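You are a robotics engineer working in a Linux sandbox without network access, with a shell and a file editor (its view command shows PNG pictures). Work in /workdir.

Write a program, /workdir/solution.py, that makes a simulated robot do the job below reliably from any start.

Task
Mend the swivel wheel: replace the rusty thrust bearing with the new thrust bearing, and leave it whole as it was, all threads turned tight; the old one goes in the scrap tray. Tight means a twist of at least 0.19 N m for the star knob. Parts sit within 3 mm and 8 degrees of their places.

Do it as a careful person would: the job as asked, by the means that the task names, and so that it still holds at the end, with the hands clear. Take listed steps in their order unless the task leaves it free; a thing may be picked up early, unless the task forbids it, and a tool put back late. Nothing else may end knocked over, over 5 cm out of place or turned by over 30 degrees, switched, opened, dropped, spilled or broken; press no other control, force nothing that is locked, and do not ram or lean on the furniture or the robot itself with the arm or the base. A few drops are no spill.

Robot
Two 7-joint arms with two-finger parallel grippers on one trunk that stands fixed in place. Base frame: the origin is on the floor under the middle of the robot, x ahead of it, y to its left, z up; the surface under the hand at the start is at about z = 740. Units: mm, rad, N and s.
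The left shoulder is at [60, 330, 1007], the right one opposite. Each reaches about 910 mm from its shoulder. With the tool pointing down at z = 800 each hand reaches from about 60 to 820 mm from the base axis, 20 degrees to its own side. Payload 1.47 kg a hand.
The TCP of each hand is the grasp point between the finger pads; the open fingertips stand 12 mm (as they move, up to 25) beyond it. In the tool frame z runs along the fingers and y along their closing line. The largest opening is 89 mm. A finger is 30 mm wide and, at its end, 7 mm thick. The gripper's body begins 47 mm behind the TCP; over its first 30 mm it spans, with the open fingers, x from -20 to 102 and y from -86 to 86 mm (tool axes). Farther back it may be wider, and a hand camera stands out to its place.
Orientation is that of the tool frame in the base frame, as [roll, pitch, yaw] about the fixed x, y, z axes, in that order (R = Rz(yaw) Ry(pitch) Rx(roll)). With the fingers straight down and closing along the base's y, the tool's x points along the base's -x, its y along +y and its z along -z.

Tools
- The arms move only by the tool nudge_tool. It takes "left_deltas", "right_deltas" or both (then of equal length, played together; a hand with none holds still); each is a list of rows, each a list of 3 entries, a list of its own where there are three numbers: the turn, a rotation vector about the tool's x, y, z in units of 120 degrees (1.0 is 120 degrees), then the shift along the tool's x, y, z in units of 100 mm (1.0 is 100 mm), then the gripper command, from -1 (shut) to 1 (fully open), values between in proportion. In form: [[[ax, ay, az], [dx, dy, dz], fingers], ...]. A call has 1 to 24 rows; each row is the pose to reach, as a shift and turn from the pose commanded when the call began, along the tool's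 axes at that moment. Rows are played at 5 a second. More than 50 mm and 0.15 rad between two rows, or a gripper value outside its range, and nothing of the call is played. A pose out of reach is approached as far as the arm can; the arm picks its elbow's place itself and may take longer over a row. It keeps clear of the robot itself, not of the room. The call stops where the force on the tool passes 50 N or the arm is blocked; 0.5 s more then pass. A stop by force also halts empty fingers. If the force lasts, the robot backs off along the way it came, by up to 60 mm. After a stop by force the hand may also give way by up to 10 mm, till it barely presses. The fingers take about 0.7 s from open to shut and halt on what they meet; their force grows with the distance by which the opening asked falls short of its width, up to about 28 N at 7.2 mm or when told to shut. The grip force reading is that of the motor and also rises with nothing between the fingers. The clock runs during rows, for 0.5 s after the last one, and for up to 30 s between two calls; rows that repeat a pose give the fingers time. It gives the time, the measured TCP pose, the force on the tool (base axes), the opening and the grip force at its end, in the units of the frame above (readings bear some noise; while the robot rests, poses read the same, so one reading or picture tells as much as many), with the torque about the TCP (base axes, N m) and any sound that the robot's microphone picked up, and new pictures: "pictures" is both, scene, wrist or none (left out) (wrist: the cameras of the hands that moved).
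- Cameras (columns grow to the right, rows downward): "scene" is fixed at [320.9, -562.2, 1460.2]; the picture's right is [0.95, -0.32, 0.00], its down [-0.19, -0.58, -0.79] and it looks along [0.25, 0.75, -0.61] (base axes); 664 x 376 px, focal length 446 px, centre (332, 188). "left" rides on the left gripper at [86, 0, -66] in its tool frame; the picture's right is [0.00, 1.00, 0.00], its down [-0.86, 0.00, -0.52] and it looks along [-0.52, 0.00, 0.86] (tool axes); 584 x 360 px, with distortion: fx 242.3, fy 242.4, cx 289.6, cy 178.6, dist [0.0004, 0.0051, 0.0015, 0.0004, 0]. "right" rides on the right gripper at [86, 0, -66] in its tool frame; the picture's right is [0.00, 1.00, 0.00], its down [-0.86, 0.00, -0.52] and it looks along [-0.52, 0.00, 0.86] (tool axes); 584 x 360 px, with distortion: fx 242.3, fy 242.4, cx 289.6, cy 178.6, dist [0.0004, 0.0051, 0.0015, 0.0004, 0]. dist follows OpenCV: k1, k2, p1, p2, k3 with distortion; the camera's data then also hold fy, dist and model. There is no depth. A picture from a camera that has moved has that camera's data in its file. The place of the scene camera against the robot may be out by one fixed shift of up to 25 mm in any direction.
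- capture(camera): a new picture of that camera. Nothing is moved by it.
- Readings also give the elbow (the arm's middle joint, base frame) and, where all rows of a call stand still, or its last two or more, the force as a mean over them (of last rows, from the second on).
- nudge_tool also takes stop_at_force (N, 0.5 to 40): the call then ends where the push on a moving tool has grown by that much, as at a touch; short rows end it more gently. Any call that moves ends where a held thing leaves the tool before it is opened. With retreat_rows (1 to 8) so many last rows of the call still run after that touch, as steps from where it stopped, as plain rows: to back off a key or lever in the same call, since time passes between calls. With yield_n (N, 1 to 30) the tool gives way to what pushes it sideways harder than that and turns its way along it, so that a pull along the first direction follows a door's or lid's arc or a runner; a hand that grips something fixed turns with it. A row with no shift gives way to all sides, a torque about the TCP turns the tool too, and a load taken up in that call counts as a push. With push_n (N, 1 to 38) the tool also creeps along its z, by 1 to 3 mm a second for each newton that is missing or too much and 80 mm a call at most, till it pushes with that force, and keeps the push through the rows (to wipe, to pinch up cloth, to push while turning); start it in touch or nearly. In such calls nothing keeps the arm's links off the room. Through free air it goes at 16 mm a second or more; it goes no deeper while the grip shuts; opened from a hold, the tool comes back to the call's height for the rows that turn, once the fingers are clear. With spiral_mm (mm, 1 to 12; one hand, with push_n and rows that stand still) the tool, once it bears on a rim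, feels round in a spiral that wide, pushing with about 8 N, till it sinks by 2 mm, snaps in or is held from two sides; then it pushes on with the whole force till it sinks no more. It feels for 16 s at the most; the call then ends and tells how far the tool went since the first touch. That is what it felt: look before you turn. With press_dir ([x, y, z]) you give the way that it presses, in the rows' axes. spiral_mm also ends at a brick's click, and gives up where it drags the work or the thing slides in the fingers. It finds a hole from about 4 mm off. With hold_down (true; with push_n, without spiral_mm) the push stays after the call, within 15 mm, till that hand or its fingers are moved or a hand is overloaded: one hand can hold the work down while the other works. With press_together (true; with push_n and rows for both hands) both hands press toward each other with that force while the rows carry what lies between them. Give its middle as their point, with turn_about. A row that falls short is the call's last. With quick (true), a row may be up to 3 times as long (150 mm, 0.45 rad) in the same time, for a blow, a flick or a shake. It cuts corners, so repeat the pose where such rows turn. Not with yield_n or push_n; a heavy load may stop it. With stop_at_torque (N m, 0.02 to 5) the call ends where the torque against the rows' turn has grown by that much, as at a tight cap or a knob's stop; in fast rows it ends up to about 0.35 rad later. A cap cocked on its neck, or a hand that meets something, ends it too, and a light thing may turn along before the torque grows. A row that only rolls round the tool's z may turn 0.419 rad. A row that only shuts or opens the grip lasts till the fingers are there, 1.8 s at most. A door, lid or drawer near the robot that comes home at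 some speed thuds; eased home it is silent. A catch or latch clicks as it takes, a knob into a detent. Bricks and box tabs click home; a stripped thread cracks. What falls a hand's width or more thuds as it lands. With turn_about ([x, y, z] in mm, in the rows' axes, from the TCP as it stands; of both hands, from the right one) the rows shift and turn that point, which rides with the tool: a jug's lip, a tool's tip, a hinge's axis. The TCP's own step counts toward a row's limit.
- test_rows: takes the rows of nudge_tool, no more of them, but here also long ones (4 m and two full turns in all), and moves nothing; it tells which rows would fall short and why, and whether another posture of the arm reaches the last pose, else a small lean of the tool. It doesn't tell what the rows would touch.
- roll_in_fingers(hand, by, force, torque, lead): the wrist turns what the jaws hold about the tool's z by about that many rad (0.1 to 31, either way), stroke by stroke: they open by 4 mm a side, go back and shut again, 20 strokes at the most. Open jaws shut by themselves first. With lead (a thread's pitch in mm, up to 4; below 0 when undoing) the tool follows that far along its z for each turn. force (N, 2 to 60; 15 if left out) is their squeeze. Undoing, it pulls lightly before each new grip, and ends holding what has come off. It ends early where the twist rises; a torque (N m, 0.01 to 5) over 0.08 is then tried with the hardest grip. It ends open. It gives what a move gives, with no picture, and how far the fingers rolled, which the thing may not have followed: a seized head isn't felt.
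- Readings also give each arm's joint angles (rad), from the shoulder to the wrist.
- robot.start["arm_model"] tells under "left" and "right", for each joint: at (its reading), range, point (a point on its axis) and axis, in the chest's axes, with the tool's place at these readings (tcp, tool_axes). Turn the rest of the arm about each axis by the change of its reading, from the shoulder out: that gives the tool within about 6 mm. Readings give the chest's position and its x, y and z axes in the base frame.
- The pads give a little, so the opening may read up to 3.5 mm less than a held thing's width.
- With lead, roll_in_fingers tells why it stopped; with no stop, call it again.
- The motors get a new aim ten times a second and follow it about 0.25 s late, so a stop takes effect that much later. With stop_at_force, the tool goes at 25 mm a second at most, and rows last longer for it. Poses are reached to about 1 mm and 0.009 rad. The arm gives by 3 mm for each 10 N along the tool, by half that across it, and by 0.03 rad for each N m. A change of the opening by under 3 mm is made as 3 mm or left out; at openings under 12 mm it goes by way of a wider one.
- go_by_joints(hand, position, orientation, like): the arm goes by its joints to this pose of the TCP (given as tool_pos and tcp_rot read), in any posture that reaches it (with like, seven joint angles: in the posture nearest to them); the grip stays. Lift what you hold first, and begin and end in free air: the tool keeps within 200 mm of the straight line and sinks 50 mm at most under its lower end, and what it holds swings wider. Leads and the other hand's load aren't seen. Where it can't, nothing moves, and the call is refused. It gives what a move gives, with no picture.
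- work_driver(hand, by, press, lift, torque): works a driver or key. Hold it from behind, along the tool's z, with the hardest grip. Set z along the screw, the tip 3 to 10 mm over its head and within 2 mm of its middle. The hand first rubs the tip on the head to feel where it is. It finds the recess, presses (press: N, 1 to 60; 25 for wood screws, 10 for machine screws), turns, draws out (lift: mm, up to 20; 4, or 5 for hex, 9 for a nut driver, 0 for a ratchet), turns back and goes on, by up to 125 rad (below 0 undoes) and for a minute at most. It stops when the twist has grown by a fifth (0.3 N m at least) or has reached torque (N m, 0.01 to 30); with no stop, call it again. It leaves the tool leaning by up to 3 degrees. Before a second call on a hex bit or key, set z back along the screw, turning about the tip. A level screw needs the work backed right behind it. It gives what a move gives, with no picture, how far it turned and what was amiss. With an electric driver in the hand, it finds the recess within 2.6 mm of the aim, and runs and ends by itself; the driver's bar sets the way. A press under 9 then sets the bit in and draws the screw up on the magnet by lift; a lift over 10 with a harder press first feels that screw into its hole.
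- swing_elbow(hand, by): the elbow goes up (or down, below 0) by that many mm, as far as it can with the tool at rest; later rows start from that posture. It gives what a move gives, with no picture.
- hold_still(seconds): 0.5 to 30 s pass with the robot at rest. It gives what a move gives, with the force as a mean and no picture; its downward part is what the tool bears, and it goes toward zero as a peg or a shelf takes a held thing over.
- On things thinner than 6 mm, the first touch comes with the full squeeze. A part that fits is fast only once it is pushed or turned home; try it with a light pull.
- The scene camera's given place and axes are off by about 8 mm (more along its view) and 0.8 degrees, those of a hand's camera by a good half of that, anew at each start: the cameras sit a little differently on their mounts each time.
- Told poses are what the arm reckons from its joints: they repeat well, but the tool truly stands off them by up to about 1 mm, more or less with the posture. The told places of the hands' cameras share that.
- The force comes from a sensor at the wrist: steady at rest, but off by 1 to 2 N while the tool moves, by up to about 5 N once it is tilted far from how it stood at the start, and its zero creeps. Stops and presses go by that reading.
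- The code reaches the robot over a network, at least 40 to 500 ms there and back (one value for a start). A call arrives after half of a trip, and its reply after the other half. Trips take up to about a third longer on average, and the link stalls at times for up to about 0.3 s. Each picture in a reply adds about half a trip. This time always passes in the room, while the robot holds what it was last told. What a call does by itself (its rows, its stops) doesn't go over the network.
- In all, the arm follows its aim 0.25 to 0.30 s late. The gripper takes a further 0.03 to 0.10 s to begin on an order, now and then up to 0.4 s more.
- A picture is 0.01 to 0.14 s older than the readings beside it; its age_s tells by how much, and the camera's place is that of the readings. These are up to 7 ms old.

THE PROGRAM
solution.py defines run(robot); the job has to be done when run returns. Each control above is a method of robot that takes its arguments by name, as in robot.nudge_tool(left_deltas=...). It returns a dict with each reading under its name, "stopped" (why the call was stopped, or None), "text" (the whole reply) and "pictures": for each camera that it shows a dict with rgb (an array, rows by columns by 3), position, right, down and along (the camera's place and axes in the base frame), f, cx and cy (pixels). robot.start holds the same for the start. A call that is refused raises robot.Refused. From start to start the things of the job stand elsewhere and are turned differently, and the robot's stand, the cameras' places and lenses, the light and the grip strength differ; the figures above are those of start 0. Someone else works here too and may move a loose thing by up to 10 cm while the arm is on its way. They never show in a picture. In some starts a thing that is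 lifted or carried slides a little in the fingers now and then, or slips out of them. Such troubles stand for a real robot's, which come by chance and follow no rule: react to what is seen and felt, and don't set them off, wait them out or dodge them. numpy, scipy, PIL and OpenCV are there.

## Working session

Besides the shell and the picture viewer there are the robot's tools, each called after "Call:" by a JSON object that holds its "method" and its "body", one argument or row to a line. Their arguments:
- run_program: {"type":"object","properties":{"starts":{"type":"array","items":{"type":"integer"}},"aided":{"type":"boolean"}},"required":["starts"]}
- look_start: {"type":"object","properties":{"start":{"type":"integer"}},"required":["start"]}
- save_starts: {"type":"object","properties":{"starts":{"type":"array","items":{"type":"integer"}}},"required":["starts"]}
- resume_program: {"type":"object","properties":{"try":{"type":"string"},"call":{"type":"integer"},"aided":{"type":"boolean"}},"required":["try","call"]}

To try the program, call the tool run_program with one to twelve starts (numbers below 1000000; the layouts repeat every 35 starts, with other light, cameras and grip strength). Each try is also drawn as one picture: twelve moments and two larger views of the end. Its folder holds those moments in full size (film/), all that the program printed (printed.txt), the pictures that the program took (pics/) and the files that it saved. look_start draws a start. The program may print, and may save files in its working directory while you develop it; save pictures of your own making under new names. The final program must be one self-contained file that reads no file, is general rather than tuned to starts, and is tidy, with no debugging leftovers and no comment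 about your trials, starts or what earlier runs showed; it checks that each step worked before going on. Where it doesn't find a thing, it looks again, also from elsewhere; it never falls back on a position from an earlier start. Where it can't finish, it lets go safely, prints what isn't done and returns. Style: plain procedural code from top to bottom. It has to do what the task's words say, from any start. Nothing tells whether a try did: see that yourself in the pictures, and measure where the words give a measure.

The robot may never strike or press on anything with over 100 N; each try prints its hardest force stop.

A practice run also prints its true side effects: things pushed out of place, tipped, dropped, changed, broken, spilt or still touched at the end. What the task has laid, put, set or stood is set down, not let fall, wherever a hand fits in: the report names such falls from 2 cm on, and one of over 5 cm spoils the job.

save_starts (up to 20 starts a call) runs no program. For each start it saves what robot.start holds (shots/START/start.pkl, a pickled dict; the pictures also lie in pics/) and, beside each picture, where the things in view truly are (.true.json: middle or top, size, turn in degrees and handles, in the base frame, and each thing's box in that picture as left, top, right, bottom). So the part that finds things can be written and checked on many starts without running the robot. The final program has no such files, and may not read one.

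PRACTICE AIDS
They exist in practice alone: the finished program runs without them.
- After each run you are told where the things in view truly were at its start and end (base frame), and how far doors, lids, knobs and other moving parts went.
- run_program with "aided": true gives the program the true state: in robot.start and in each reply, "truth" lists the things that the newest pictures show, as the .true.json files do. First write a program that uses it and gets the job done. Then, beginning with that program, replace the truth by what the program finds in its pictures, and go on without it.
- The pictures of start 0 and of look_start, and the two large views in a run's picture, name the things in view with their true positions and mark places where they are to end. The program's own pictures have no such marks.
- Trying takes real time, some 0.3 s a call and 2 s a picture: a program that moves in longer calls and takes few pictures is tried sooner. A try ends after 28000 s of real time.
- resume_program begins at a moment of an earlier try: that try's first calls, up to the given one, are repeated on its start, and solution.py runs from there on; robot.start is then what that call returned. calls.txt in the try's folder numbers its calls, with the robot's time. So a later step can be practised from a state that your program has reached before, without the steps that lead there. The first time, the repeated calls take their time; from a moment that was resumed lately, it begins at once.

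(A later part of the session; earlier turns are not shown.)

```bash
cd /workdir && wc -l main.py && sed -n 1,400p main.py
```

```text
1360 main.py
"""Mend the swivel wheel: swap its rusty thrust bearing for the new one.

The hand cameras are first set right against the robot's own fingers. Parts are then found by laying
their outlines on the pictures' edges, and are moved one at a time; each move is checked by eye.
Lengths are in mm. A pose is a pair (rotation, origin). A hand's stance is (x, y, z, yaw, lean).
"""
import cv2
import numpy as np
from scipy.spatial.transform import Rotation

UP = np.array([0.0, 0.0, 1.0])
RAISE = np.array([0.0, 0.0, 1.0, 0.0, 0.0])
UNTURNED = np.eye(3)
SIDES = {"left": 1, "right": -1}

# Heights above the fork's plate.
TABLE, BOARD, STEM_TOP = -125.0, -113.0, 79.0
SEATS = {"rusty bearing": 0.0, "new bearing": 0.0, "bracket": 12.0, "collar": 54.0, "knob": 67.0}

UPPER_ARM, FOREARM, FOREARM_CRANK, WRIST_OFFSET, HAND_LENGTH = 297.7, 351.2, 0.22, 76.0, 247.0
ROUGH_TABLE_HEIGHT = 740.0
THREAD_PITCH = 1.75
TIGHT = 0.3
LEANS = (0.0, 0.15, -0.15, 0.3, -0.3, 0.45, -0.45, 0.6, -0.6, -0.78, -0.95)
YAWS = np.radians(np.arange(0, 360, 15))

# How a loose thing is sought round a spot: the shifts to try, and the freedom of the fit.
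NEARBY = np.stack(np.meshgrid(np.arange(-16, 16.1, 2), np.arange(-16, 16.1, 2), [0]), -1).reshape(-1, 3)
LYING, PROPPED = [4, 4, 1.2, 0.005, 0.005, 0.15], [4, 4, 6, 0.25, 0.25, 0.15]

# The plan of the table, as a grid.
CELL = 2.0
GRID = np.stack(np.meshgrid(np.arange(100, 1000, CELL), np.arange(-700, 700, CELL), indexing="ij"), -1)

job = {}


class Mishap(Exception):
    """A step went wrong, and may be tried again."""


class OutOfReach(Mishap):
    """The arm didn't get to where it was sent, though nothing was in its way."""


class Slip(Mishap):
    """The load got away from the fingers."""


class Stuck(Exception):
    """The job can't go on."""


# ---------------------------------------------------------------- shapes


def unit(vectors):
    return vectors / np.maximum(np.linalg.norm(vectors, axis=-1, keepdims=True), 1e-9)


def turn(axis, angle=1.0):
    return Rotation.from_rotvec(np.asarray(axis, float) * angle).as_matrix()


def turn_onto(source, target):
    """The least rotation that brings one direction onto another."""
    axis = np.cross(source, target)
    if np.linalg.norm(axis) < 1e-6:
        axis = np.cross(source, [0.0, 1.0, 1e-3])
    return turn(unit(axis), np.arccos(np.clip(unit(source) @ unit(target), -1, 1)))


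def wrap(angle):
    return (angle + np.pi) % (2 * np.pi) - np.pi


def heading(vector):
    return np.arctan2(vector[1], vector[0])


def lattice(xs, ys, zs):
    return np.stack(np.meshgrid(xs, ys, zs, indexing="ij"), -1).reshape(-1, 3).astype(float)


def placed(points, pose):
    return points @ pose[0].T + pose[1]


def chained(outer, inner):
    return outer[0] @ inner[0], placed(inner[1], outer)


def inverse(pose):
    return pose[0].T, -pose[1] @ pose[0]


def solid_edges(levels, hollow, smooth):
    """Sample the edges of a pile of outlines: point, direction, both faces' normals, and sharpness."""
    ahead = np.roll(levels, -1, axis=1)
    normals = unit(np.cross(ahead - levels + np.roll(ahead - levels, -1, axis=0),
                            np.roll(levels + ahead, -1, axis=0) - levels - ahead))
    above, below = normals.copy(), np.roll(normals, 1, axis=0)
    if not hollow:
        above[-1], below[0] = UP, -UP
    lines = [(levels[i, j], ahead[i, j], above[i, j], below[i, j], True)
             for i in range(len(levels)) for j in range(levels.shape[1])]
    lines += [(levels[i, j], levels[i + 1, j], normals[i, j], normals[i, j - 1], not smooth)
              for i in range(len(levels) - 1) for j in range(levels.shape[1])]
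    samples = []
    for a, b, left, right, sharp in lines:
        count = max(1, round(np.linalg.norm(b - a) / 2.5))
        for share in (np.arange(count) + 0.5) / count:
            samples.append([*(a + share * (b - a)), *unit(b - a), *left, *right, sharp and left @ right < 0.5])
    return np.array(samples)


def round_solid(profile, hole=0.0, lobes=0.0):
    """A solid of revolution from (radius, height) pairs; lobes gives it five bulges."""
    angles = np.linspace(0, 2 * np.pi, 60 if lobes else 40, endpoint=False)
    rings = list(profile) + ([(hole, profile[-1][1]), (hole, profile[0][1])] if hole else [])
    reach = np.array(rings)[:, :1] + lobes * np.cos(5 * angles)
    levels = np.stack([reach * np.cos(angles), reach * np.sin(angles), np.array(rings)[:, 1:] + 0 * reach], -1)
    return {"corners": levels[:len(profile)].reshape(-1, 3), "edges": solid_edges(levels, bool(hole), True),
            "profile": np.array(profile), "hole": hole, "lobes": lobes}


def box_solid(xs, ys, zs):
    (x0, x1), (y0, y1) = sorted(xs), sorted(ys)
    levels = np.array([[(x0, y0, z), (x1, y0, z), (x1, y1, z), (x0, y1, z)] for z in sorted(zs)], float)
    return {"corners": levels.reshape(-1, 3), "edges": solid_edges(levels, False, False)}


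def inside(solids, points, margin):
    """Which points lie deeper than margin in any of the solids."""
    hit = np.zeros(points.shape[:-1], bool)
    x, y, z = points[..., 0], points[..., 1], points[..., 2]
    for solid in solids:
        low, high = solid["corners"].min(0) + margin, solid["corners"].max(0) - margin
        within = (z > low[2]) & (z < high[2])
        if "profile" in solid:
            radius = np.hypot(x, y)
            reach = np.interp(z, solid["profile"][:, 1], solid["profile"][:, 0]) - margin
            if solid["lobes"]:
                reach = reach + solid["lobes"] * np.cos(5 * np.arctan2(y, x))
            hit |= within & (radius < reach) & (radius > (solid["hole"] + margin if solid["hole"] else -1))
        else:
            hit |= within & (x > low[0]) & (x < high[0]) & (y > low[1]) & (y < high[1])
    return hit


def shape(solids, colour, creases=False, **traits):
    """Join solids to one shape; creases says that its inner edges show in a picture."""
    edges = [solid["edges"][~inside([other for other in solids if other is not solid], solid["edges"][:, :3], -0.1)]
             for solid in solids]
    return {"solids": solids, "hulls": [solid["corners"] for solid in solids], "edges": np.vstack(edges),
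            "corners": np.vstack([solid["corners"] for solid in solids]), "colour": colour, "creases": creases, **traits}


def ring(radius, hole, colour):
    """A ring with its edges at the middle of their chamfers."""
    return shape([round_solid([(radius, 0.6), (radius, 11.4)], hole=hole)], colour, creases=True,
                 middle=np.array([0, 0, 6.0]), rests=[(0, 0, -1), (1, 0, 0)], symmetry=0)


# rests lists the ways a thing can lie (its downward direction, upright first); symmetry 0 is round.
THINGS = {
    "rusty bearing": ring(19.7, 8.4, "rust"),
    "new bearing": ring(19.5, 8.7, "grey"),
    "collar": ring(14.75, 8.2, "grey"),
    "bracket": shape([round_solid([(14.8, 0), (14.8, 42)], hole=8.6), box_solid((-2.5, 2.5), (14, 40.1), (0.1, 35.5)),
                      box_solid((-27.5, 27.5), (40.1, 43.8), (0.3, 41.5))], "blue", middle=np.array([0, 14.5, 25.0]),
                     rests=[(0, 0, -1), (0, 0, 1), (0, 1, 0), (0.956, -0.294, 0), (-0.956, -0.294, 0)], symmetry=1),
    "knob": shape([round_solid([(11.75, 0), (11.75, 12.75)]),
                   round_solid([(21.0, 12.75), (22.3, 14.25), (22.3, 22.4), (19.6, 25.7)], lobes=1.95)], "dark",
                  middle=np.array([0, 0, 19.0]), symmetry=5,
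                  rests=[(0, 0, -1), (0, 0, 1)] + [(np.cos(angle), np.sin(angle), dip)
                                                   for angle in np.radians([0, 18, 36, 54]) for dip in (0, -0.66)]),
    "tray": shape([box_solid((-59, 59), (-59, 59), (0, 28))], "yellow",
                  middle=np.array([0, 0, 14.0]), rests=[(0, 0, -1)], symmetry=4),
}
TRAY_HULLS = [lattice((-60, 60), (-60, 60), (0, 4))] + [
    lattice(xs, ys, (0, 28)) for wall in ((-60, -57), (57, 60)) for xs, ys in ((wall, (-60, 60)), ((-60, 60), wall))]
# Round the stem: the board, the fork with its wheel and cradle, and the card that leans behind them.
BOARD_HULL = lattice((-110, 190), (-320, 320), (TABLE, BOARD))
FORK_HULL = lattice((-25, 25), (-53, 27), (BOARD, 0))
FIXTURE_HULLS = [FORK_HULL, lattice((-18, 18), (-92, -53), (BOARD, -12)), lattice((-34, 34), (-103, 27), (BOARD, -57))] + [
    lattice((205 + 30 * step, 440), (-320, 320), (TABLE, TABLE + 45 * (step + 1))) for step in range(6)]
STEM_CORE = lattice((-2, 2), (-2, 2), (0, STEM_TOP))
STEM_HULL = round_solid([(8, 0), (8, 66), (6, STEM_TOP)])["corners"]


def tip_reach(opening):
    """How far the fingertips stand beyond the TCP."""
    return float(np.interp(opening, [0, 27, 36, 45, 53, 67, 89], [24.5, 24.8, 24.3, 23.6, 22.4, 19.4, 12.2]))


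def finger_shape(opening):
    """Both fingers as the hand's camera sees them, in the tool frame."""
    tip, gap = tip_reach(opening) - 2.55, opening / 2 - 0.15 - 0.005 * opening
    fingers = shape([box_solid((-width, width), (side * (gap + inner), side * (gap + outer)), (tip - back, tip - front))
                     for side in (-1, 1) for width, inner, outer, front, back in
                     ((13.7, 0, 1.87, 0.3, 35.7), (15.1, 1.87, 7.2, 0, 50), (7.9, 6.2, 13.7, 9.7, 50))], "dark")
    edges = fingers["edges"]
    fingers["edges"] = edges[edges[:, 2] > tip - np.where(edges[:, 0] < 0, 38, 32)]
    return fingers


def gripper_hulls(opening):
    """The room that the hand needs, as boxes in the tool frame."""
    tip, gap = tip_reach(opening), opening / 2
    boxes = [((-20, 20), (-62, 62), (-80, -47)), ((-32, 32), (-62, 62), (-115, -80)), ((-62, -20), (-32, 32), (-118, -72)),
             ((-46, 46), (-62, 62), (-300, -115)), ((20, 104), (-26, 26), (-92, -47))]
    for side in (-1, 1):
        boxes += [((-width, width), (side * gap, side * (gap + thick)), heights) for width, thick, heights in
                  ((15, 7.5, (tip - 40, tip)), (9, 14, (tip - 40, tip - 11)), (20, 28, (tip - 50, tip - 35)), (20, 42, (-80, tip - 48)))]
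    return [lattice(*box) for box in boxes]


def cloud(hulls):
    """Points all over the faces of boxes."""
    faces = []
    for hull in hulls:
        low, high = hull.min(0), hull.max(0)
        points = lattice(*(np.linspace(a, b, 2 + int((b - a) / 9)) for a, b in zip(low, high)))
        faces.append(points[(np.isclose(points, low) | np.isclose(points, high)).any(1)])
    return np.vstack(faces)


# ---------------------------------------------------------------- pictures


def step_up(values, low, high):
    return np.clip((values - low) / (high - low), 0, 1).astype(np.float32)


def blur(image, sigma):
    return cv2.GaussianBlur(image.astype(np.float32), (0, 0), sigma)


def told_camera(picture):
    axes = np.array([picture["right"], picture["down"], picture["along"]], float).T
    return Rotation.from_matrix(axes).as_matrix(), np.array(picture["position"], float)


def make_view(picture, camera):
    """A picture with its camera's pose and its colour classes, judged against the wood round about."""
    rgb = blur(picture["rgb"], 0.7)
    logs = np.log(blur(rgb, 0.7) + 6)
    light, cool, red = logs.mean(2), logs[..., 2] - logs[..., 0], logs[..., 0] - logs[..., 1]
    wood = (cool < -0.25) & (cool > -1.2) & (light > np.percentile(light, 30))
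    if wood.mean() < 0.05:
        wood = light > np.median(light)
    light, cool, red = (values - np.median(values[wood]) for values in (light, cool, red))
    wood = (np.abs(cool) < 0.2) & (np.abs(red) < 0.12) & (light > -1.2)
    cooler = cool - blur(cool * wood, 20) / (blur(wood, 20) + 0.05)
    blue = step_up(cool, 0.85, 1.2)
    colours = {"wood": wood.astype(np.float32), "blue": blue,
               "dark": step_up(-light, 0.5, 1.2) * (1 - blue),
               "grey": step_up(cooler, 0.08, 0.25) * (1 - blue) * step_up(light, -1.4, -1.0),
               "rust": step_up(red, 0.25, 0.45),
               "yellow": step_up(-cool - red, 0.55, 0.9) * step_up(-red, -0.4, -0.25)}
    contrasts = {**colours, "blue": 2 * cool, "dark": 1.5 * (np.minimum(cool, 0.6) - light)}
    return {"rgb": rgb, "colours": colours, "contrasts": contrasts, "camera": camera, "free": np.ones(wood.shape, np.float32),
            "focal": np.array([picture["f"], picture.get("fy", picture["f"])]),
            "centre": np.array([picture["cx"], picture["cy"]]) - 0.5,
            "dist": np.array(picture.get("dist", np.zeros(5)), float)}


def project(view, points):
    local = (points - view["camera"][1]) @ view["camera"][0]
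    depth = np.maximum(local[..., 2], 1.0)
    x, y = np.clip(local[..., 0] / depth, -3, 3), np.clip(local[..., 1] / depth, -3, 3)
    k1, k2, p1, p2, k3 = view["dist"]
    r2 = x * x + y * y
    radial = 1 + r2 * (k1 + r2 * (k2 + r2 * k3))
    bent = np.stack([x * radial + 2 * p1 * x * y + p2 * (r2 + 2 * x * x),
                     y * radial + p1 * (r2 + 2 * y * y) + 2 * p2 * x * y], -1)
    return bent * view["focal"] + view["centre"]


def sample(image, pixels):
    if not pixels.size:
        return np.zeros(pixels.shape[:-1] + image.shape[2:])
    grid = np.ascontiguousarray(pixels.reshape(len(pixels), -1, 2), np.float32)
    return cv2.remap(image, grid, None, cv2.INTER_LINEAR).reshape(pixels.shape[:-1] + image.shape[2:])


def masked(view, hulls, pose):
    """The view without what these convex bodies cover."""
    cover = np.zeros(view["free"].shape, np.uint8)
    for hull in hulls:
        cv2.fillConvexPoly(cover, cv2.convexHull(np.round(project(view, placed(hull, pose))).astype(np.int32)), 1)
    return {**view, "free": view["free"] * (1 - cv2.dilate(cover, np.ones((5, 5), np.uint8)))}


def visible_edges(view, model, pose):
    """The model's edge points that the camera sees, thinned where they crowd, with their pixels and outward normals."""
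    edges = model["edges"]
    sight = unit((view["camera"][1] - pose[1]) @ pose[0] - edges[:, :3])
    left, right = (edges[:, 6:9] * sight).sum(1) > 0, (edges[:, 9:12] * sight).sum(1) > 0
    keep = (left != right) | (left & right & (edges[:, 12] > 0) & model["creases"])
    edges, sight = edges[keep], sight[keep]
    steps = np.arange(1.0, 70.0, 2.0)
    if not model["creases"]:
        steps = np.r_[steps, -steps]
    edges = edges[~inside(model["solids"], edges[:, None, :3] + steps[:, None] * sight[:, None], 0.3).any(1)]
    spacing = 1.8 * view["focal"][0] / max(np.linalg.norm(pose[1] - view["camera"][1]), 50)
    edges = edges[np.unique(np.round(project(view, placed(edges[:, :3], pose)) / spacing) @ [1, 1e4], return_index=True)[1]]
    points = placed(edges[:, :3], pose)
    pixels = project(view, points)
    normals = unit(project(view, points + edges[:, 3:6] @ pose[0].T) - pixels)[:, ::-1] * [1, -1]
    outward = project(view, points + (edges[:, 6:9] + edges[:, 9:12]) @ pose[0].T) - pixels
    return points, pixels, normals * np.where((normals * outward).sum(1) < 0, -1, 1)[:, None]


def find_edges(view, model, pixels, normals, span):
    """Look along each normal for the picture's edge: its offset in pixels, and how clear it is."""
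    offsets = np.arange(-span - 1.0, span + 1.01, 0.5)
    line = pixels[:, None] + offsets[:, None] * normals[:, None]
    side = normals[:, None, ::-1] * [1, -1]
    tone = (sample(view["rgb"], line) + sample(view["rgb"], line + side) + sample(view["rgb"], line - side)) / 3
    slope = np.linalg.norm(tone[:, 2:] - tone[:, :-2], axis=2) / (tone.mean(axis=(1, 2))[:, None] + 25)
    line, offsets = line[:, 1:-1], offsets[1:-1]
    worth = slope * np.exp(-0.5 * (offsets / span) ** 2) * sample(view["free"], line)
    if not model["creases"]:
        contrast, across = view["contrasts"][model["colour"]], 2.5 * normals[:, None]
        worth *= step_up(sample(contrast, line - across) - sample(contrast, line + across), 0, 0.5)
    worth = worth[:, 1:-1] * (slope[:, 1:-1] >= slope[:, :-2]) * (slope[:, 1:-1] >= slope[:, 2:])
    rows, best = np.arange(len(pixels)), worth.argmax(1) + 1
    before, peak, after = slope[rows, best - 1], slope[rows, best], slope[rows, best + 1]
    shift = np.clip(0.5 * (before - after) / np.minimum(before - 2 * peak + after, -1e-6), -0.5, 0.5)
    return offsets[best] + 0.5 * shift, step_up(worth.max(1), 0.02, 0.12)


def fit(sights, pose, freedom, pivot=None):
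    """Move a pose till the models' edges lie on the pictures' edges; sights pairs views with models.

    freedom holds the shifts along, and turns about, the three axes that are to be expected.
    Returns the pose and the share of the edges that were found.
    """
    (rotation, origin), moved, share = pose, np.zeros(6), 0.0
    for span in (5, 4, 3, 2, 2):
        about = origin + rotation @ sights[0][1]["middle"] if pivot is None else pivot
        slopes, gaps, weights, count = [], [], [], 0
        for view, model in sights:
            points, pixels, normals = visible_edges(view, model, (rotation, origin))
            free = sample(view["free"], pixels) > 0.99
            count += max(free.sum(), 0.5 * len(free))
            points, pixels, normals = points[free], pixels[free], normals[free]
            gap, weight = find_edges(view, model, pixels, normals, span)
            pull = np.stack([((project(view, points + 0.1 * axis) - pixels) * normals).sum(1) / 0.1 for axis in UNTURNED], 1)
            slopes.append(np.c_[pull, np.cross(points - about, pull)] * freedom)
            gaps.append(gap)
            weights.append(weight)
        slopes, gaps, weights = np.vstack(slopes), np.concatenate(gaps), np.concatenate(weights)
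        change = np.zeros(6)
        for scale in np.geomspace(span, max(0.6, span / 4), 5):
            robust = 0.4 * weights / (1 + ((gaps - slopes @ change) / scale) ** 2) ** 2
            change = np.linalg.solve((slopes.T * robust) @ slopes + np.eye(6), slopes.T @ (robust * gaps) - moved)
        moved += change
        spin = turn((change * freedom)[3:])
        rotation, origin = spin @ rotation, about + spin @ (origin - about) + (change * freedom)[:3]
        share = float(np.sum(weights * np.exp(-0.5 * ((gaps - slopes @ change) / 0.8) ** 2)) / max(count, 1))
    return (rotation, origin), share


def likeness(view, model, pose, shifts):
    """How well the picture shows the model's outline and colour, for each shift of the pose."""
    points, _, normals = visible_edges(view, model, pose)
    stride = 1 + len(points) // 90
    pixels, across = project(view, points[::stride] + shifts[:, None]), 2.2 * normals[::stride]
    inner, outer = sample(view["rgb"], pixels - across), sample(view["rgb"], pixels + across)
    edge = step_up(np.linalg.norm(inner - outer, axis=2) / ((inner + outer).mean(2) / 2 + 25), 0.05, 0.4)
    contrast = view["contrasts"][model["colour"]]
    parting = np.clip(sample(contrast, pixels - across) - sample(contrast, pixels + across), -1, 1)
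    return ((edge + parting) * sample(view["free"], pixels)).mean(1)


def seek(views, model, poses, shifts, freedom):
    """Try each pose at each shift, refine the likeliest, and return the best fit."""
    tried = []
    for rotation, origin in poses:
        scores = sum(likeness(view, model, (rotation, origin), shifts) for view in views)
        tried.append((scores.max(), (rotation, origin + shifts[scores.argmax()])))
    tried.sort(key=lambda entry: -entry[0])
    sights = [(view, model) for view in views]
    return max((fit(sights, pose, freedom) for _, pose in tried[:8]), key=lambda entry: entry[1])


def spins(model, upright=True):
    """The turns about the vertical that give a thing another look."""
    period = 360 / model["symmetry"] if model["symmetry"] and upright else 1 if upright else 360
    return [turn(UP, np.radians(angle)) for angle in np.arange(0, period, 9)]


def resting(model, rotation, spot, level):
    """The pose of a thing that lies on this level with its middle over the spot."""
    origin = np.append(spot[:2], 0.0) - rotation @ model["middle"]
    origin[2] = level - (model["corners"] @ rotation[2]).min()
    return rotation, origin
```

```bash
cd /workdir && sed -n 400,760p main.py
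```

```text
    return rotation, origin


def depth_within(hull, spot):
    """How far a spot lies within the ground plan of a box that stands round the stem."""
    flat = placed(spot, inverse(job["stack"]))[:2]
    return min(*(flat - hull.min(0)[:2]), *(hull.max(0)[:2] - flat))


def levels_at(name, spot):
    """The heights at which a thing may lie near this spot: in the tray, on the fork, the table or the board."""
    if name != "tray" and in_tray(spot):
        return [job["places"]["tray"][1][2] + 4]
    if depth_within(FORK_HULL, spot) > 0:
        return [job["stack"][1][2]]
    depth = depth_within(BOARD_HULL, spot)
    return [job["stack"][1][2] + level for level, likely in ((TABLE, depth < 20), (BOARD, depth > -20)) if likely]


def in_tray(spot):
    return "tray" in job["places"] and np.abs(placed(spot, inverse(job["places"]["tray"]))[:2]).max() < 54


def uncluttered(view, name, level):
    """The view without the other parts, and without the fixtures that stand higher than this level."""
    higher = [hull for hull in [STEM_HULL] + FIXTURE_HULLS if job["stack"][1][2] + hull[:, 2].max() > level + 1]
    view = masked(view, higher, job["stack"])
    for other, pose in job["places"].items():
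        if other not in (name, "tray"):
            view = masked(view, THINGS[other]["hulls"], pose)
    return view


def sightings(view, name):
    """Spots within reach where a patch of the thing's colour and size lies, the clearest first."""
    model = THINGS[name]
    radius = np.ptp(model["corners"][:, 0]) / 2 / CELL
    level = job["stack"][1][2] + (TABLE + BOARD) / 2
    view = uncluttered(view, name, level)
    points = np.dstack([GRID, np.full(GRID.shape[:2], level + model["middle"][2])])
    pixels = project(view, points)
    patch, wood = (blur(sample(view["colours"][colour] * view["free"], pixels), 0.5 * radius) for colour in (model["colour"], "wood"))
    rim = [np.round(2.3 * radius * turn(UP, angle)[0, :2]).astype(int) for angle in YAWS[::2]]
    alike, bare = (np.array([np.roll(image, step, (0, 1)) for step in rim]) for image in (patch, wood))
    score = (patch - 0.6 * alike.max(0) - alike.mean(0)) * (0.3 + bare.mean(0))
    span = np.min([np.linalg.norm(GRID - shoulder[:2], axis=2) for shoulder in job["shoulders"].values()], axis=0)
    peaks = (score > 0.06) & (score == cv2.dilate(score, np.ones((21, 21), np.uint8))) & (span < 780) & (GRID[..., 0] > 230)
    return points[peaks][np.argsort(-score[peaks])]


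# ---------------------------------------------------------------- moving


def order(control, **arguments):
    try:
        job["now"] = getattr(job["robot"], control)(**arguments)
    except job["robot"].Refused as refusal:
        raise Mishap(f"{control} was refused: {refusal}") from None
    return job["now"]["stopped"] or ""


def reading(name):
    return np.array(job["now"][f"{job['hand']}_{name}"], float)


def tool_pose():
    return Rotation.from_euler("xyz", reading("tcp_rot")).as_matrix(), reading("tool_pos")


def pose_of(stance):
    """At yaw 0 the camera is on the robot's side; a lean over 0 lowers the camera's side."""
    return turn(UP, stance[3]) @ turn([0, 1, 0], -stance[4]) @ np.diag([-1.0, 1.0, -1.0]), np.array(stance[:3])


def bearing_from_shoulder(hand, stance):
    return heading(stance[:3] - job["shoulders"][hand])


def present_stance():
    """The stance of the working hand, with its yaw counted as the wrist is wound."""
    axes, position = tool_pose()
    wound = bearing_from_shoulder(job["hand"], position) + np.pi + SIDES[job["hand"]] * reading("joint angles")[6]
    yaw = wound + wrap(np.arctan2(-axes[0, 1], axes[1, 1]) - wound)
    return np.r_[position, yaw, np.arctan2(-axes[2, 0], -axes[2, 2])]


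def unwound(target):
    """The same stance, with the yaw that the wrist gets to without passing the end of its roll."""
    yaw, line = present_stance()[3], bearing_from_shoulder(job["hand"], target)
    change = wrap(target[3] - yaw)
    return np.r_[target[:3], yaw + change if abs(change) < 0.2 else line + (target[3] - line) % (2 * np.pi), target[4]]


def is_alike(stance, other, shift, angle):
    return np.abs(stance - other)[:3].max() < shift and np.abs(wrap((stance - other)[3:])).max() < angle


def arm_posture(hand, stance):
    """With the elbow up: the span from shoulder to wrist, and the wrist's bend, which flips over below 0."""
    along = pose_of(stance)[0][:, 2]
    forearm = reach = stance[:3] - HAND_LENGTH * along - job["shoulders"][hand]
    for _ in range(3):
        arm = reach - WRIST_OFFSET * unit(forearm - (forearm @ along) * along)
        span, outward = np.linalg.norm(arm), unit(arm * [1, 1, 0])
        at_wrist = np.arccos(np.clip((FOREARM ** 2 + span ** 2 - UPPER_ARM ** 2) / (2 * FOREARM * span), -1, 1))
        slope = np.arcsin(arm[2] / span) - at_wrist - FOREARM_CRANK
        forearm = np.cos(slope) * outward + np.sin(slope) * UP
    return span, along @ (np.sin(slope) * outward - np.cos(slope) * UP)


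def strain(hand, stance):
    """How awkward a stance is for the arm; endless where it is out of reach."""
    span, bend = arm_posture(hand, stance)
    slack = min(UPPER_ARM + FOREARM - span, span - 240)
    roll = abs(wrap(stance[3] - bearing_from_shoulder(hand, stance)))
    missed = any(arm == hand and is_alike(stance, other, 50, 0.3) for arm, other in job["missed stances"])
    if slack < 0 or bend < 0.15 or roll < 0.2 or stance[0] < 230 or missed:
        return np.inf
    return 0.15 * max(0, 30 - slack) + 12 * max(0, 0.4 - bend) + 4 * max(0, 0.6 - roll)


def play(rows, **options):
    """Play (turn, shift) rows with the working hand, and notice a load that has got away."""
    grip = float(np.clip(job["openings"][job["hand"]] / 44.5 - 1, -1, 1))
    rows = [[(np.array(spin) / np.radians(120)).tolist(), (np.array(shift) / 100).tolist(), grip] for spin, shift in rows]
    stopped = order("nudge_tool", **{job["hand"] + "_deltas": rows}, **options)
    name = job["held"]
    if name and ("held thing" in stopped or reading("grip_width") < 19):
        job["held"], job["traces"][name] = None, placed(THINGS[name]["middle"], chained(tool_pose(), job["hold"]))
        raise Slip(f"the {name} slipped out of the fingers")
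    return stopped


def stand_still(**options):
    return play([((0, 0, 0), (0, 0, 0))], **options)


def set_opening(opening):
    job["openings"][job["hand"]] = opening
    stand_still()


def move(target, step=30.0, touch=None, aim=None):
    """Go straight to a stance, maybe on the way to an aim. With touch, stop at that force, and tell whether it came."""
    target = unwound(target)
    for _ in range(8):
        (axes, here), start = tool_pose(), present_stance()
        count = int(max(np.linalg.norm((target - start)[:3]) / step, np.abs(target - start)[3:].sum() / 0.12)) + 1
        poses = [pose_of(start + (target - start) * row / count) for row in range(1, min(count, 24) + 1)]
        rows = [(Rotation.from_matrix(axes.T @ rotation).as_rotvec(), (origin - here) @ axes) for rotation, origin in poses]
        stopped = play(rows, **({"stop_at_force": touch} if touch else {}))
        if stopped and touch:
            return True
        if stopped:
            raise Mishap(f"the hand was stopped: {stopped}")
        if count <= 24 and is_alike(target, present_stance(), 6, 0.08):
            return False
        if is_alike(start, present_stance(), 4, 0.04):
            break
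    if not is_contorted():
        job["missed stances"].append((job["hand"], target if aim is None else aim))
    raise OutOfReach("the arm doesn't reach that far")


def height_map(margin, skip=None):
    """The height of whatever is known to stand on the table, widened by a margin."""
    bodies = [placed(hull, job["stack"]) for hull in [BOARD_HULL, STEM_CORE] + FIXTURE_HULLS]
    for name, pose in job["places"].items():
        if name != skip:
            bodies += [placed(hull, pose) for hull in (TRAY_HULLS if name == "tray" else THINGS[name]["hulls"])]
    heights = np.full(GRID.shape[:2], job["stack"][1][2] + TABLE, np.float32)
    for body in sorted(bodies, key=lambda body: body[:, 2].max()):
        cv2.fillConvexPoly(heights, cv2.convexHull(np.stack(cells(body)[::-1], 1)), float(body[:, 2].max()))
    size = 2 * round(margin / CELL) + 1
    return cv2.dilate(heights, cv2.getStructuringElement(cv2.MORPH_ELLIPSE, (size, size)))


def cells(points):
    index = np.clip(np.round((points[:, :2] - GRID[0, 0]) / CELL), 0, np.array(GRID.shape[:2]) - 1).astype(np.int32)
    return index[:, 0], index[:, 1]


def rise(heights, points):
    """How far these points must go up to be clear of the height map."""
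    return float((heights[cells(points)] - points[:, 2]).max())


def hand_cloud():
    """The working hand with its load, as points in the tool frame."""
    points = cloud(gripper_hulls(float(reading("grip_width"))))
    if job["held"]:
        points = np.vstack([points, placed(cloud(THINGS[job["held"]]["hulls"]), job["hold"])])
    return points


def is_near(target):
    miss = np.abs(unwound(target) - present_stance())
    return miss[:3].max() < 8 and miss[3:].max() < 0.15


def easy_lean(stance):
    """The lean nearest to this stance's that neither stretches the arm nor flips the wrist."""
    for change in sorted(np.linspace(-0.9, 0.9, 37), key=abs):
        span, bend = arm_posture(job["hand"], np.r_[stance[:4], stance[4] + change])
        if span < UPPER_ARM + FOREARM - 12 and bend > 0.15 and -1.1 < stance[4] + change < 0.75:
            return stance[4] + change
    return stance[4]


def follow_route(target):
    """Go straight up, over all that is in the way like a taut string, and straight down."""
    heights, points = np.maximum(height_map(14), job["stack"][1][2] + TABLE + 30), hand_cloud()
    path = np.linspace(present_stance(), unwound(target), 30)
    direct = path[:, 2].copy()
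    for _ in range(2):
        path[1:-1, 4] = [easy_lean(stance) for stance in path[1:-1]]
        clear = [stance[2] + 11 + rise(heights, placed(points, pose_of(stance))) for stance in path]
        path[:, 2] = np.maximum(direct, [max(clear[max(0, index - 1):index + 2]) for index in range(len(path))])
    if path[0, 2] > direct[0] + 2:
        move(path[0], aim=target)
    while len(path) > 1:
        cuts = [np.linspace(path[0], path[end], end + 1) - path[:end + 1] for end in range(1, len(path))]
        path = path[max(len(cut) - 1 for cut in cuts if cut[:, 2].min() > -3 and np.abs(cut[:, 4]).max() < 0.08):]
        move(path[0], aim=target)
    if path[0, 2] > direct[-1]:
        move(target)


def is_contorted():
    swing, _, swivel, _, twist, bend, _ = reading("joint angles")
    return abs(swing) > 2.2 or abs(swivel) > 1.8 or abs(twist) > 2.1 or bend < 0


def travel(target):
    """Go to a stance; an arm that has wound itself up is first set right in free air."""
    if is_contorted():
        rest = rest_stance(job["hand"])
        try:
            follow_route(np.r_[rest[:3], present_stance()[3:]])
        except OutOfReach:
            move(np.r_[present_stance()[:2], rest[2] - 70, present_stance()[3:]])
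        raise_elbow(rest)
    if is_near(target):
        move(target)
        return
    _, tilt, swivel, elbow, *_ = reading("joint angles")
    if abs(swivel) > 1 and tilt > 0 and elbow < 1.9:
        order("swing_elbow", hand=job["hand"], by=200)
    follow_route(target)


def lift_clear(least=40.0):
    """Rise straight up, gently, till the hand and its load are over what they were among."""
    start = present_stance()
    lift = max(least, 11 + rise(height_map(6), placed(hand_cloud(), pose_of(start))))
    return not move(start + RAISE * lift, step=5, touch=10)


def raise_elbow(stance):
    """Go to a stance in free air by the joints, so that the elbow is up and the shoulder far from its ends."""
    rotation, origin = pose_of(stance)
    try:
        order("go_by_joints", hand=job["hand"], position=origin.tolist(), orientation=Rotation.from_matrix(rotation).as_euler("xyz").tolist(),
              like=[0.5, -0.6, 0.0, 1.9, 0.0, 1.3, float(reading("joint angles")[6])])
    except Mishap as mishap:
        print(f"The elbow stays as it is: {mishap}.")
    move(stance)


def rest_stance(hand):
    return np.array([300.0, 400.0 * SIDES[hand], 1150.0, 0.8 * SIDES[hand], 0.0])


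def use(hand):
    """Go on with this hand; the other one waits out of the way."""
    if hand != job["hand"]:
        (travel if job["stack"] else move)(rest_stance(job["hand"]))
        job["hand"] = hand
        if hand in job["mounts"]:
            raise_elbow(rest_stance(hand))
    if hand not in job["mounts"]:
        calibrate()


# ---------------------------------------------------------------- looking


def snapshot():
    stand_still(pictures="wrist")
    return job["now"]["pictures"][job["hand"]]


def calibrate():
    """Find where the hand's camera truly sits, from the outline of the fingers over the table."""
    side = SIDES[job["hand"]]
    for x, y, yaw in ((340, 160, 0.2), (300, 60, 0.5), (380, 260, 1.0)):
        raise_elbow(np.array([x, side * y, 1100, side * yaw, -0.6]))
        sights = []
        for opening in (46, 89):
            set_opening(opening)
            picture = snapshot()
            told = chained(inverse(tool_pose()), told_camera(picture))
            sights.append((make_view(picture, told), finger_shape(float(reading("grip_width")))))
        shifts = lattice(*[np.arange(-15, 15.1, 1.25)] * 3)
        scores = sum(likeness(view, fingers, (UNTURNED, np.zeros(3)), shifts) for view, fingers in sights)
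        pose, share = max((fit(sights, (UNTURNED, shift), [5, 5, 5, 0.008, 0.008, 0.008], told[1])
                           for shift in shifts[np.argsort(-scores)[:6]]), key=lambda entry: entry[1])
        if share > 0.6:
            job["mounts"][job["hand"]] = chained(inverse(pose), told)
            return
    raise Mishap("the fingers aren't clear in the hand's camera")


def look(knocked=False):
    """A view from the working hand, less what its fingers and its load hide."""
    picture = snapshot()
    view = make_view(picture, chained(tool_pose(), job["mounts"][job["hand"]]))
    view = masked(view, gripper_hulls(float(reading("grip_width")))[5:], tool_pose())
    if job["held"]:
        measure_hold(view, knocked)
        view = masked(view, THINGS[job["held"]]["hulls"], chained(tool_pose(), job["hold"]))
    return view


def look_at(point, nearest=180.0, unlike=None):
    """A view of a point from as near as the arms and the room allow, and from another side than the view unlike."""
    heights, points, options = height_map(14), hand_cloud(), []
    axes, eye = job["mounts"][job["hand"]]
    for hand in [job["hand"]] if job["held"] or unlike else SIDES:
        for distance, yaw, lean in lattice(nearest + np.array([0, 60, 140]), YAWS, (0, 0.3, -0.3, -0.6)):
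            stance = np.r_[point - pose_of([0, 0, 0, yaw, lean])[0] @ (eye + distance * axes[:, 2]), yaw, lean]
            sight_line = np.linspace(placed(eye, pose_of(stance)), point, 20)[:-3]
            if unlike and unit(sight_line[0] - point) @ unit(unlike["camera"][1] - point) > 0.83:
                continue
            cost = strain(hand, stance) + distance / 10 + 6 * abs(lean) + effort(hand, stance)
            if cost < np.inf and rise(heights, placed(points, pose_of(stance))) < -11:
                options.append((cost + 40 * (rise(heights, sight_line) > 0), hand, stance))
    if not options:
        return None
    _, hand, stance = min(options, key=lambda option: option[0])
    try:
        use(hand)
        travel(stance)
    except OutOfReach:
        return None
    return look()


def effort(hand, stance):
    return abs(unwound(stance)[3] - present_stance()[3]) if hand == job["hand"] else 25.0


def measure_hold(view, knocked):
    """Bring up to date how the load sits in the fingers: unless knocked, it has likely only slid down, if at all."""
    name = job["held"]
    model, level = THINGS[name], pose_of([0, 0, 0, 0, present_stance()[4]])
    view = {**view, "camera": chained(level, job["mounts"][job["hand"]])}
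    if name != "knob":
        view["free"] = np.ones_like(view["free"])
    hold = chained(level, job["hold"])
    middle = placed(model["middle"], hold)
```

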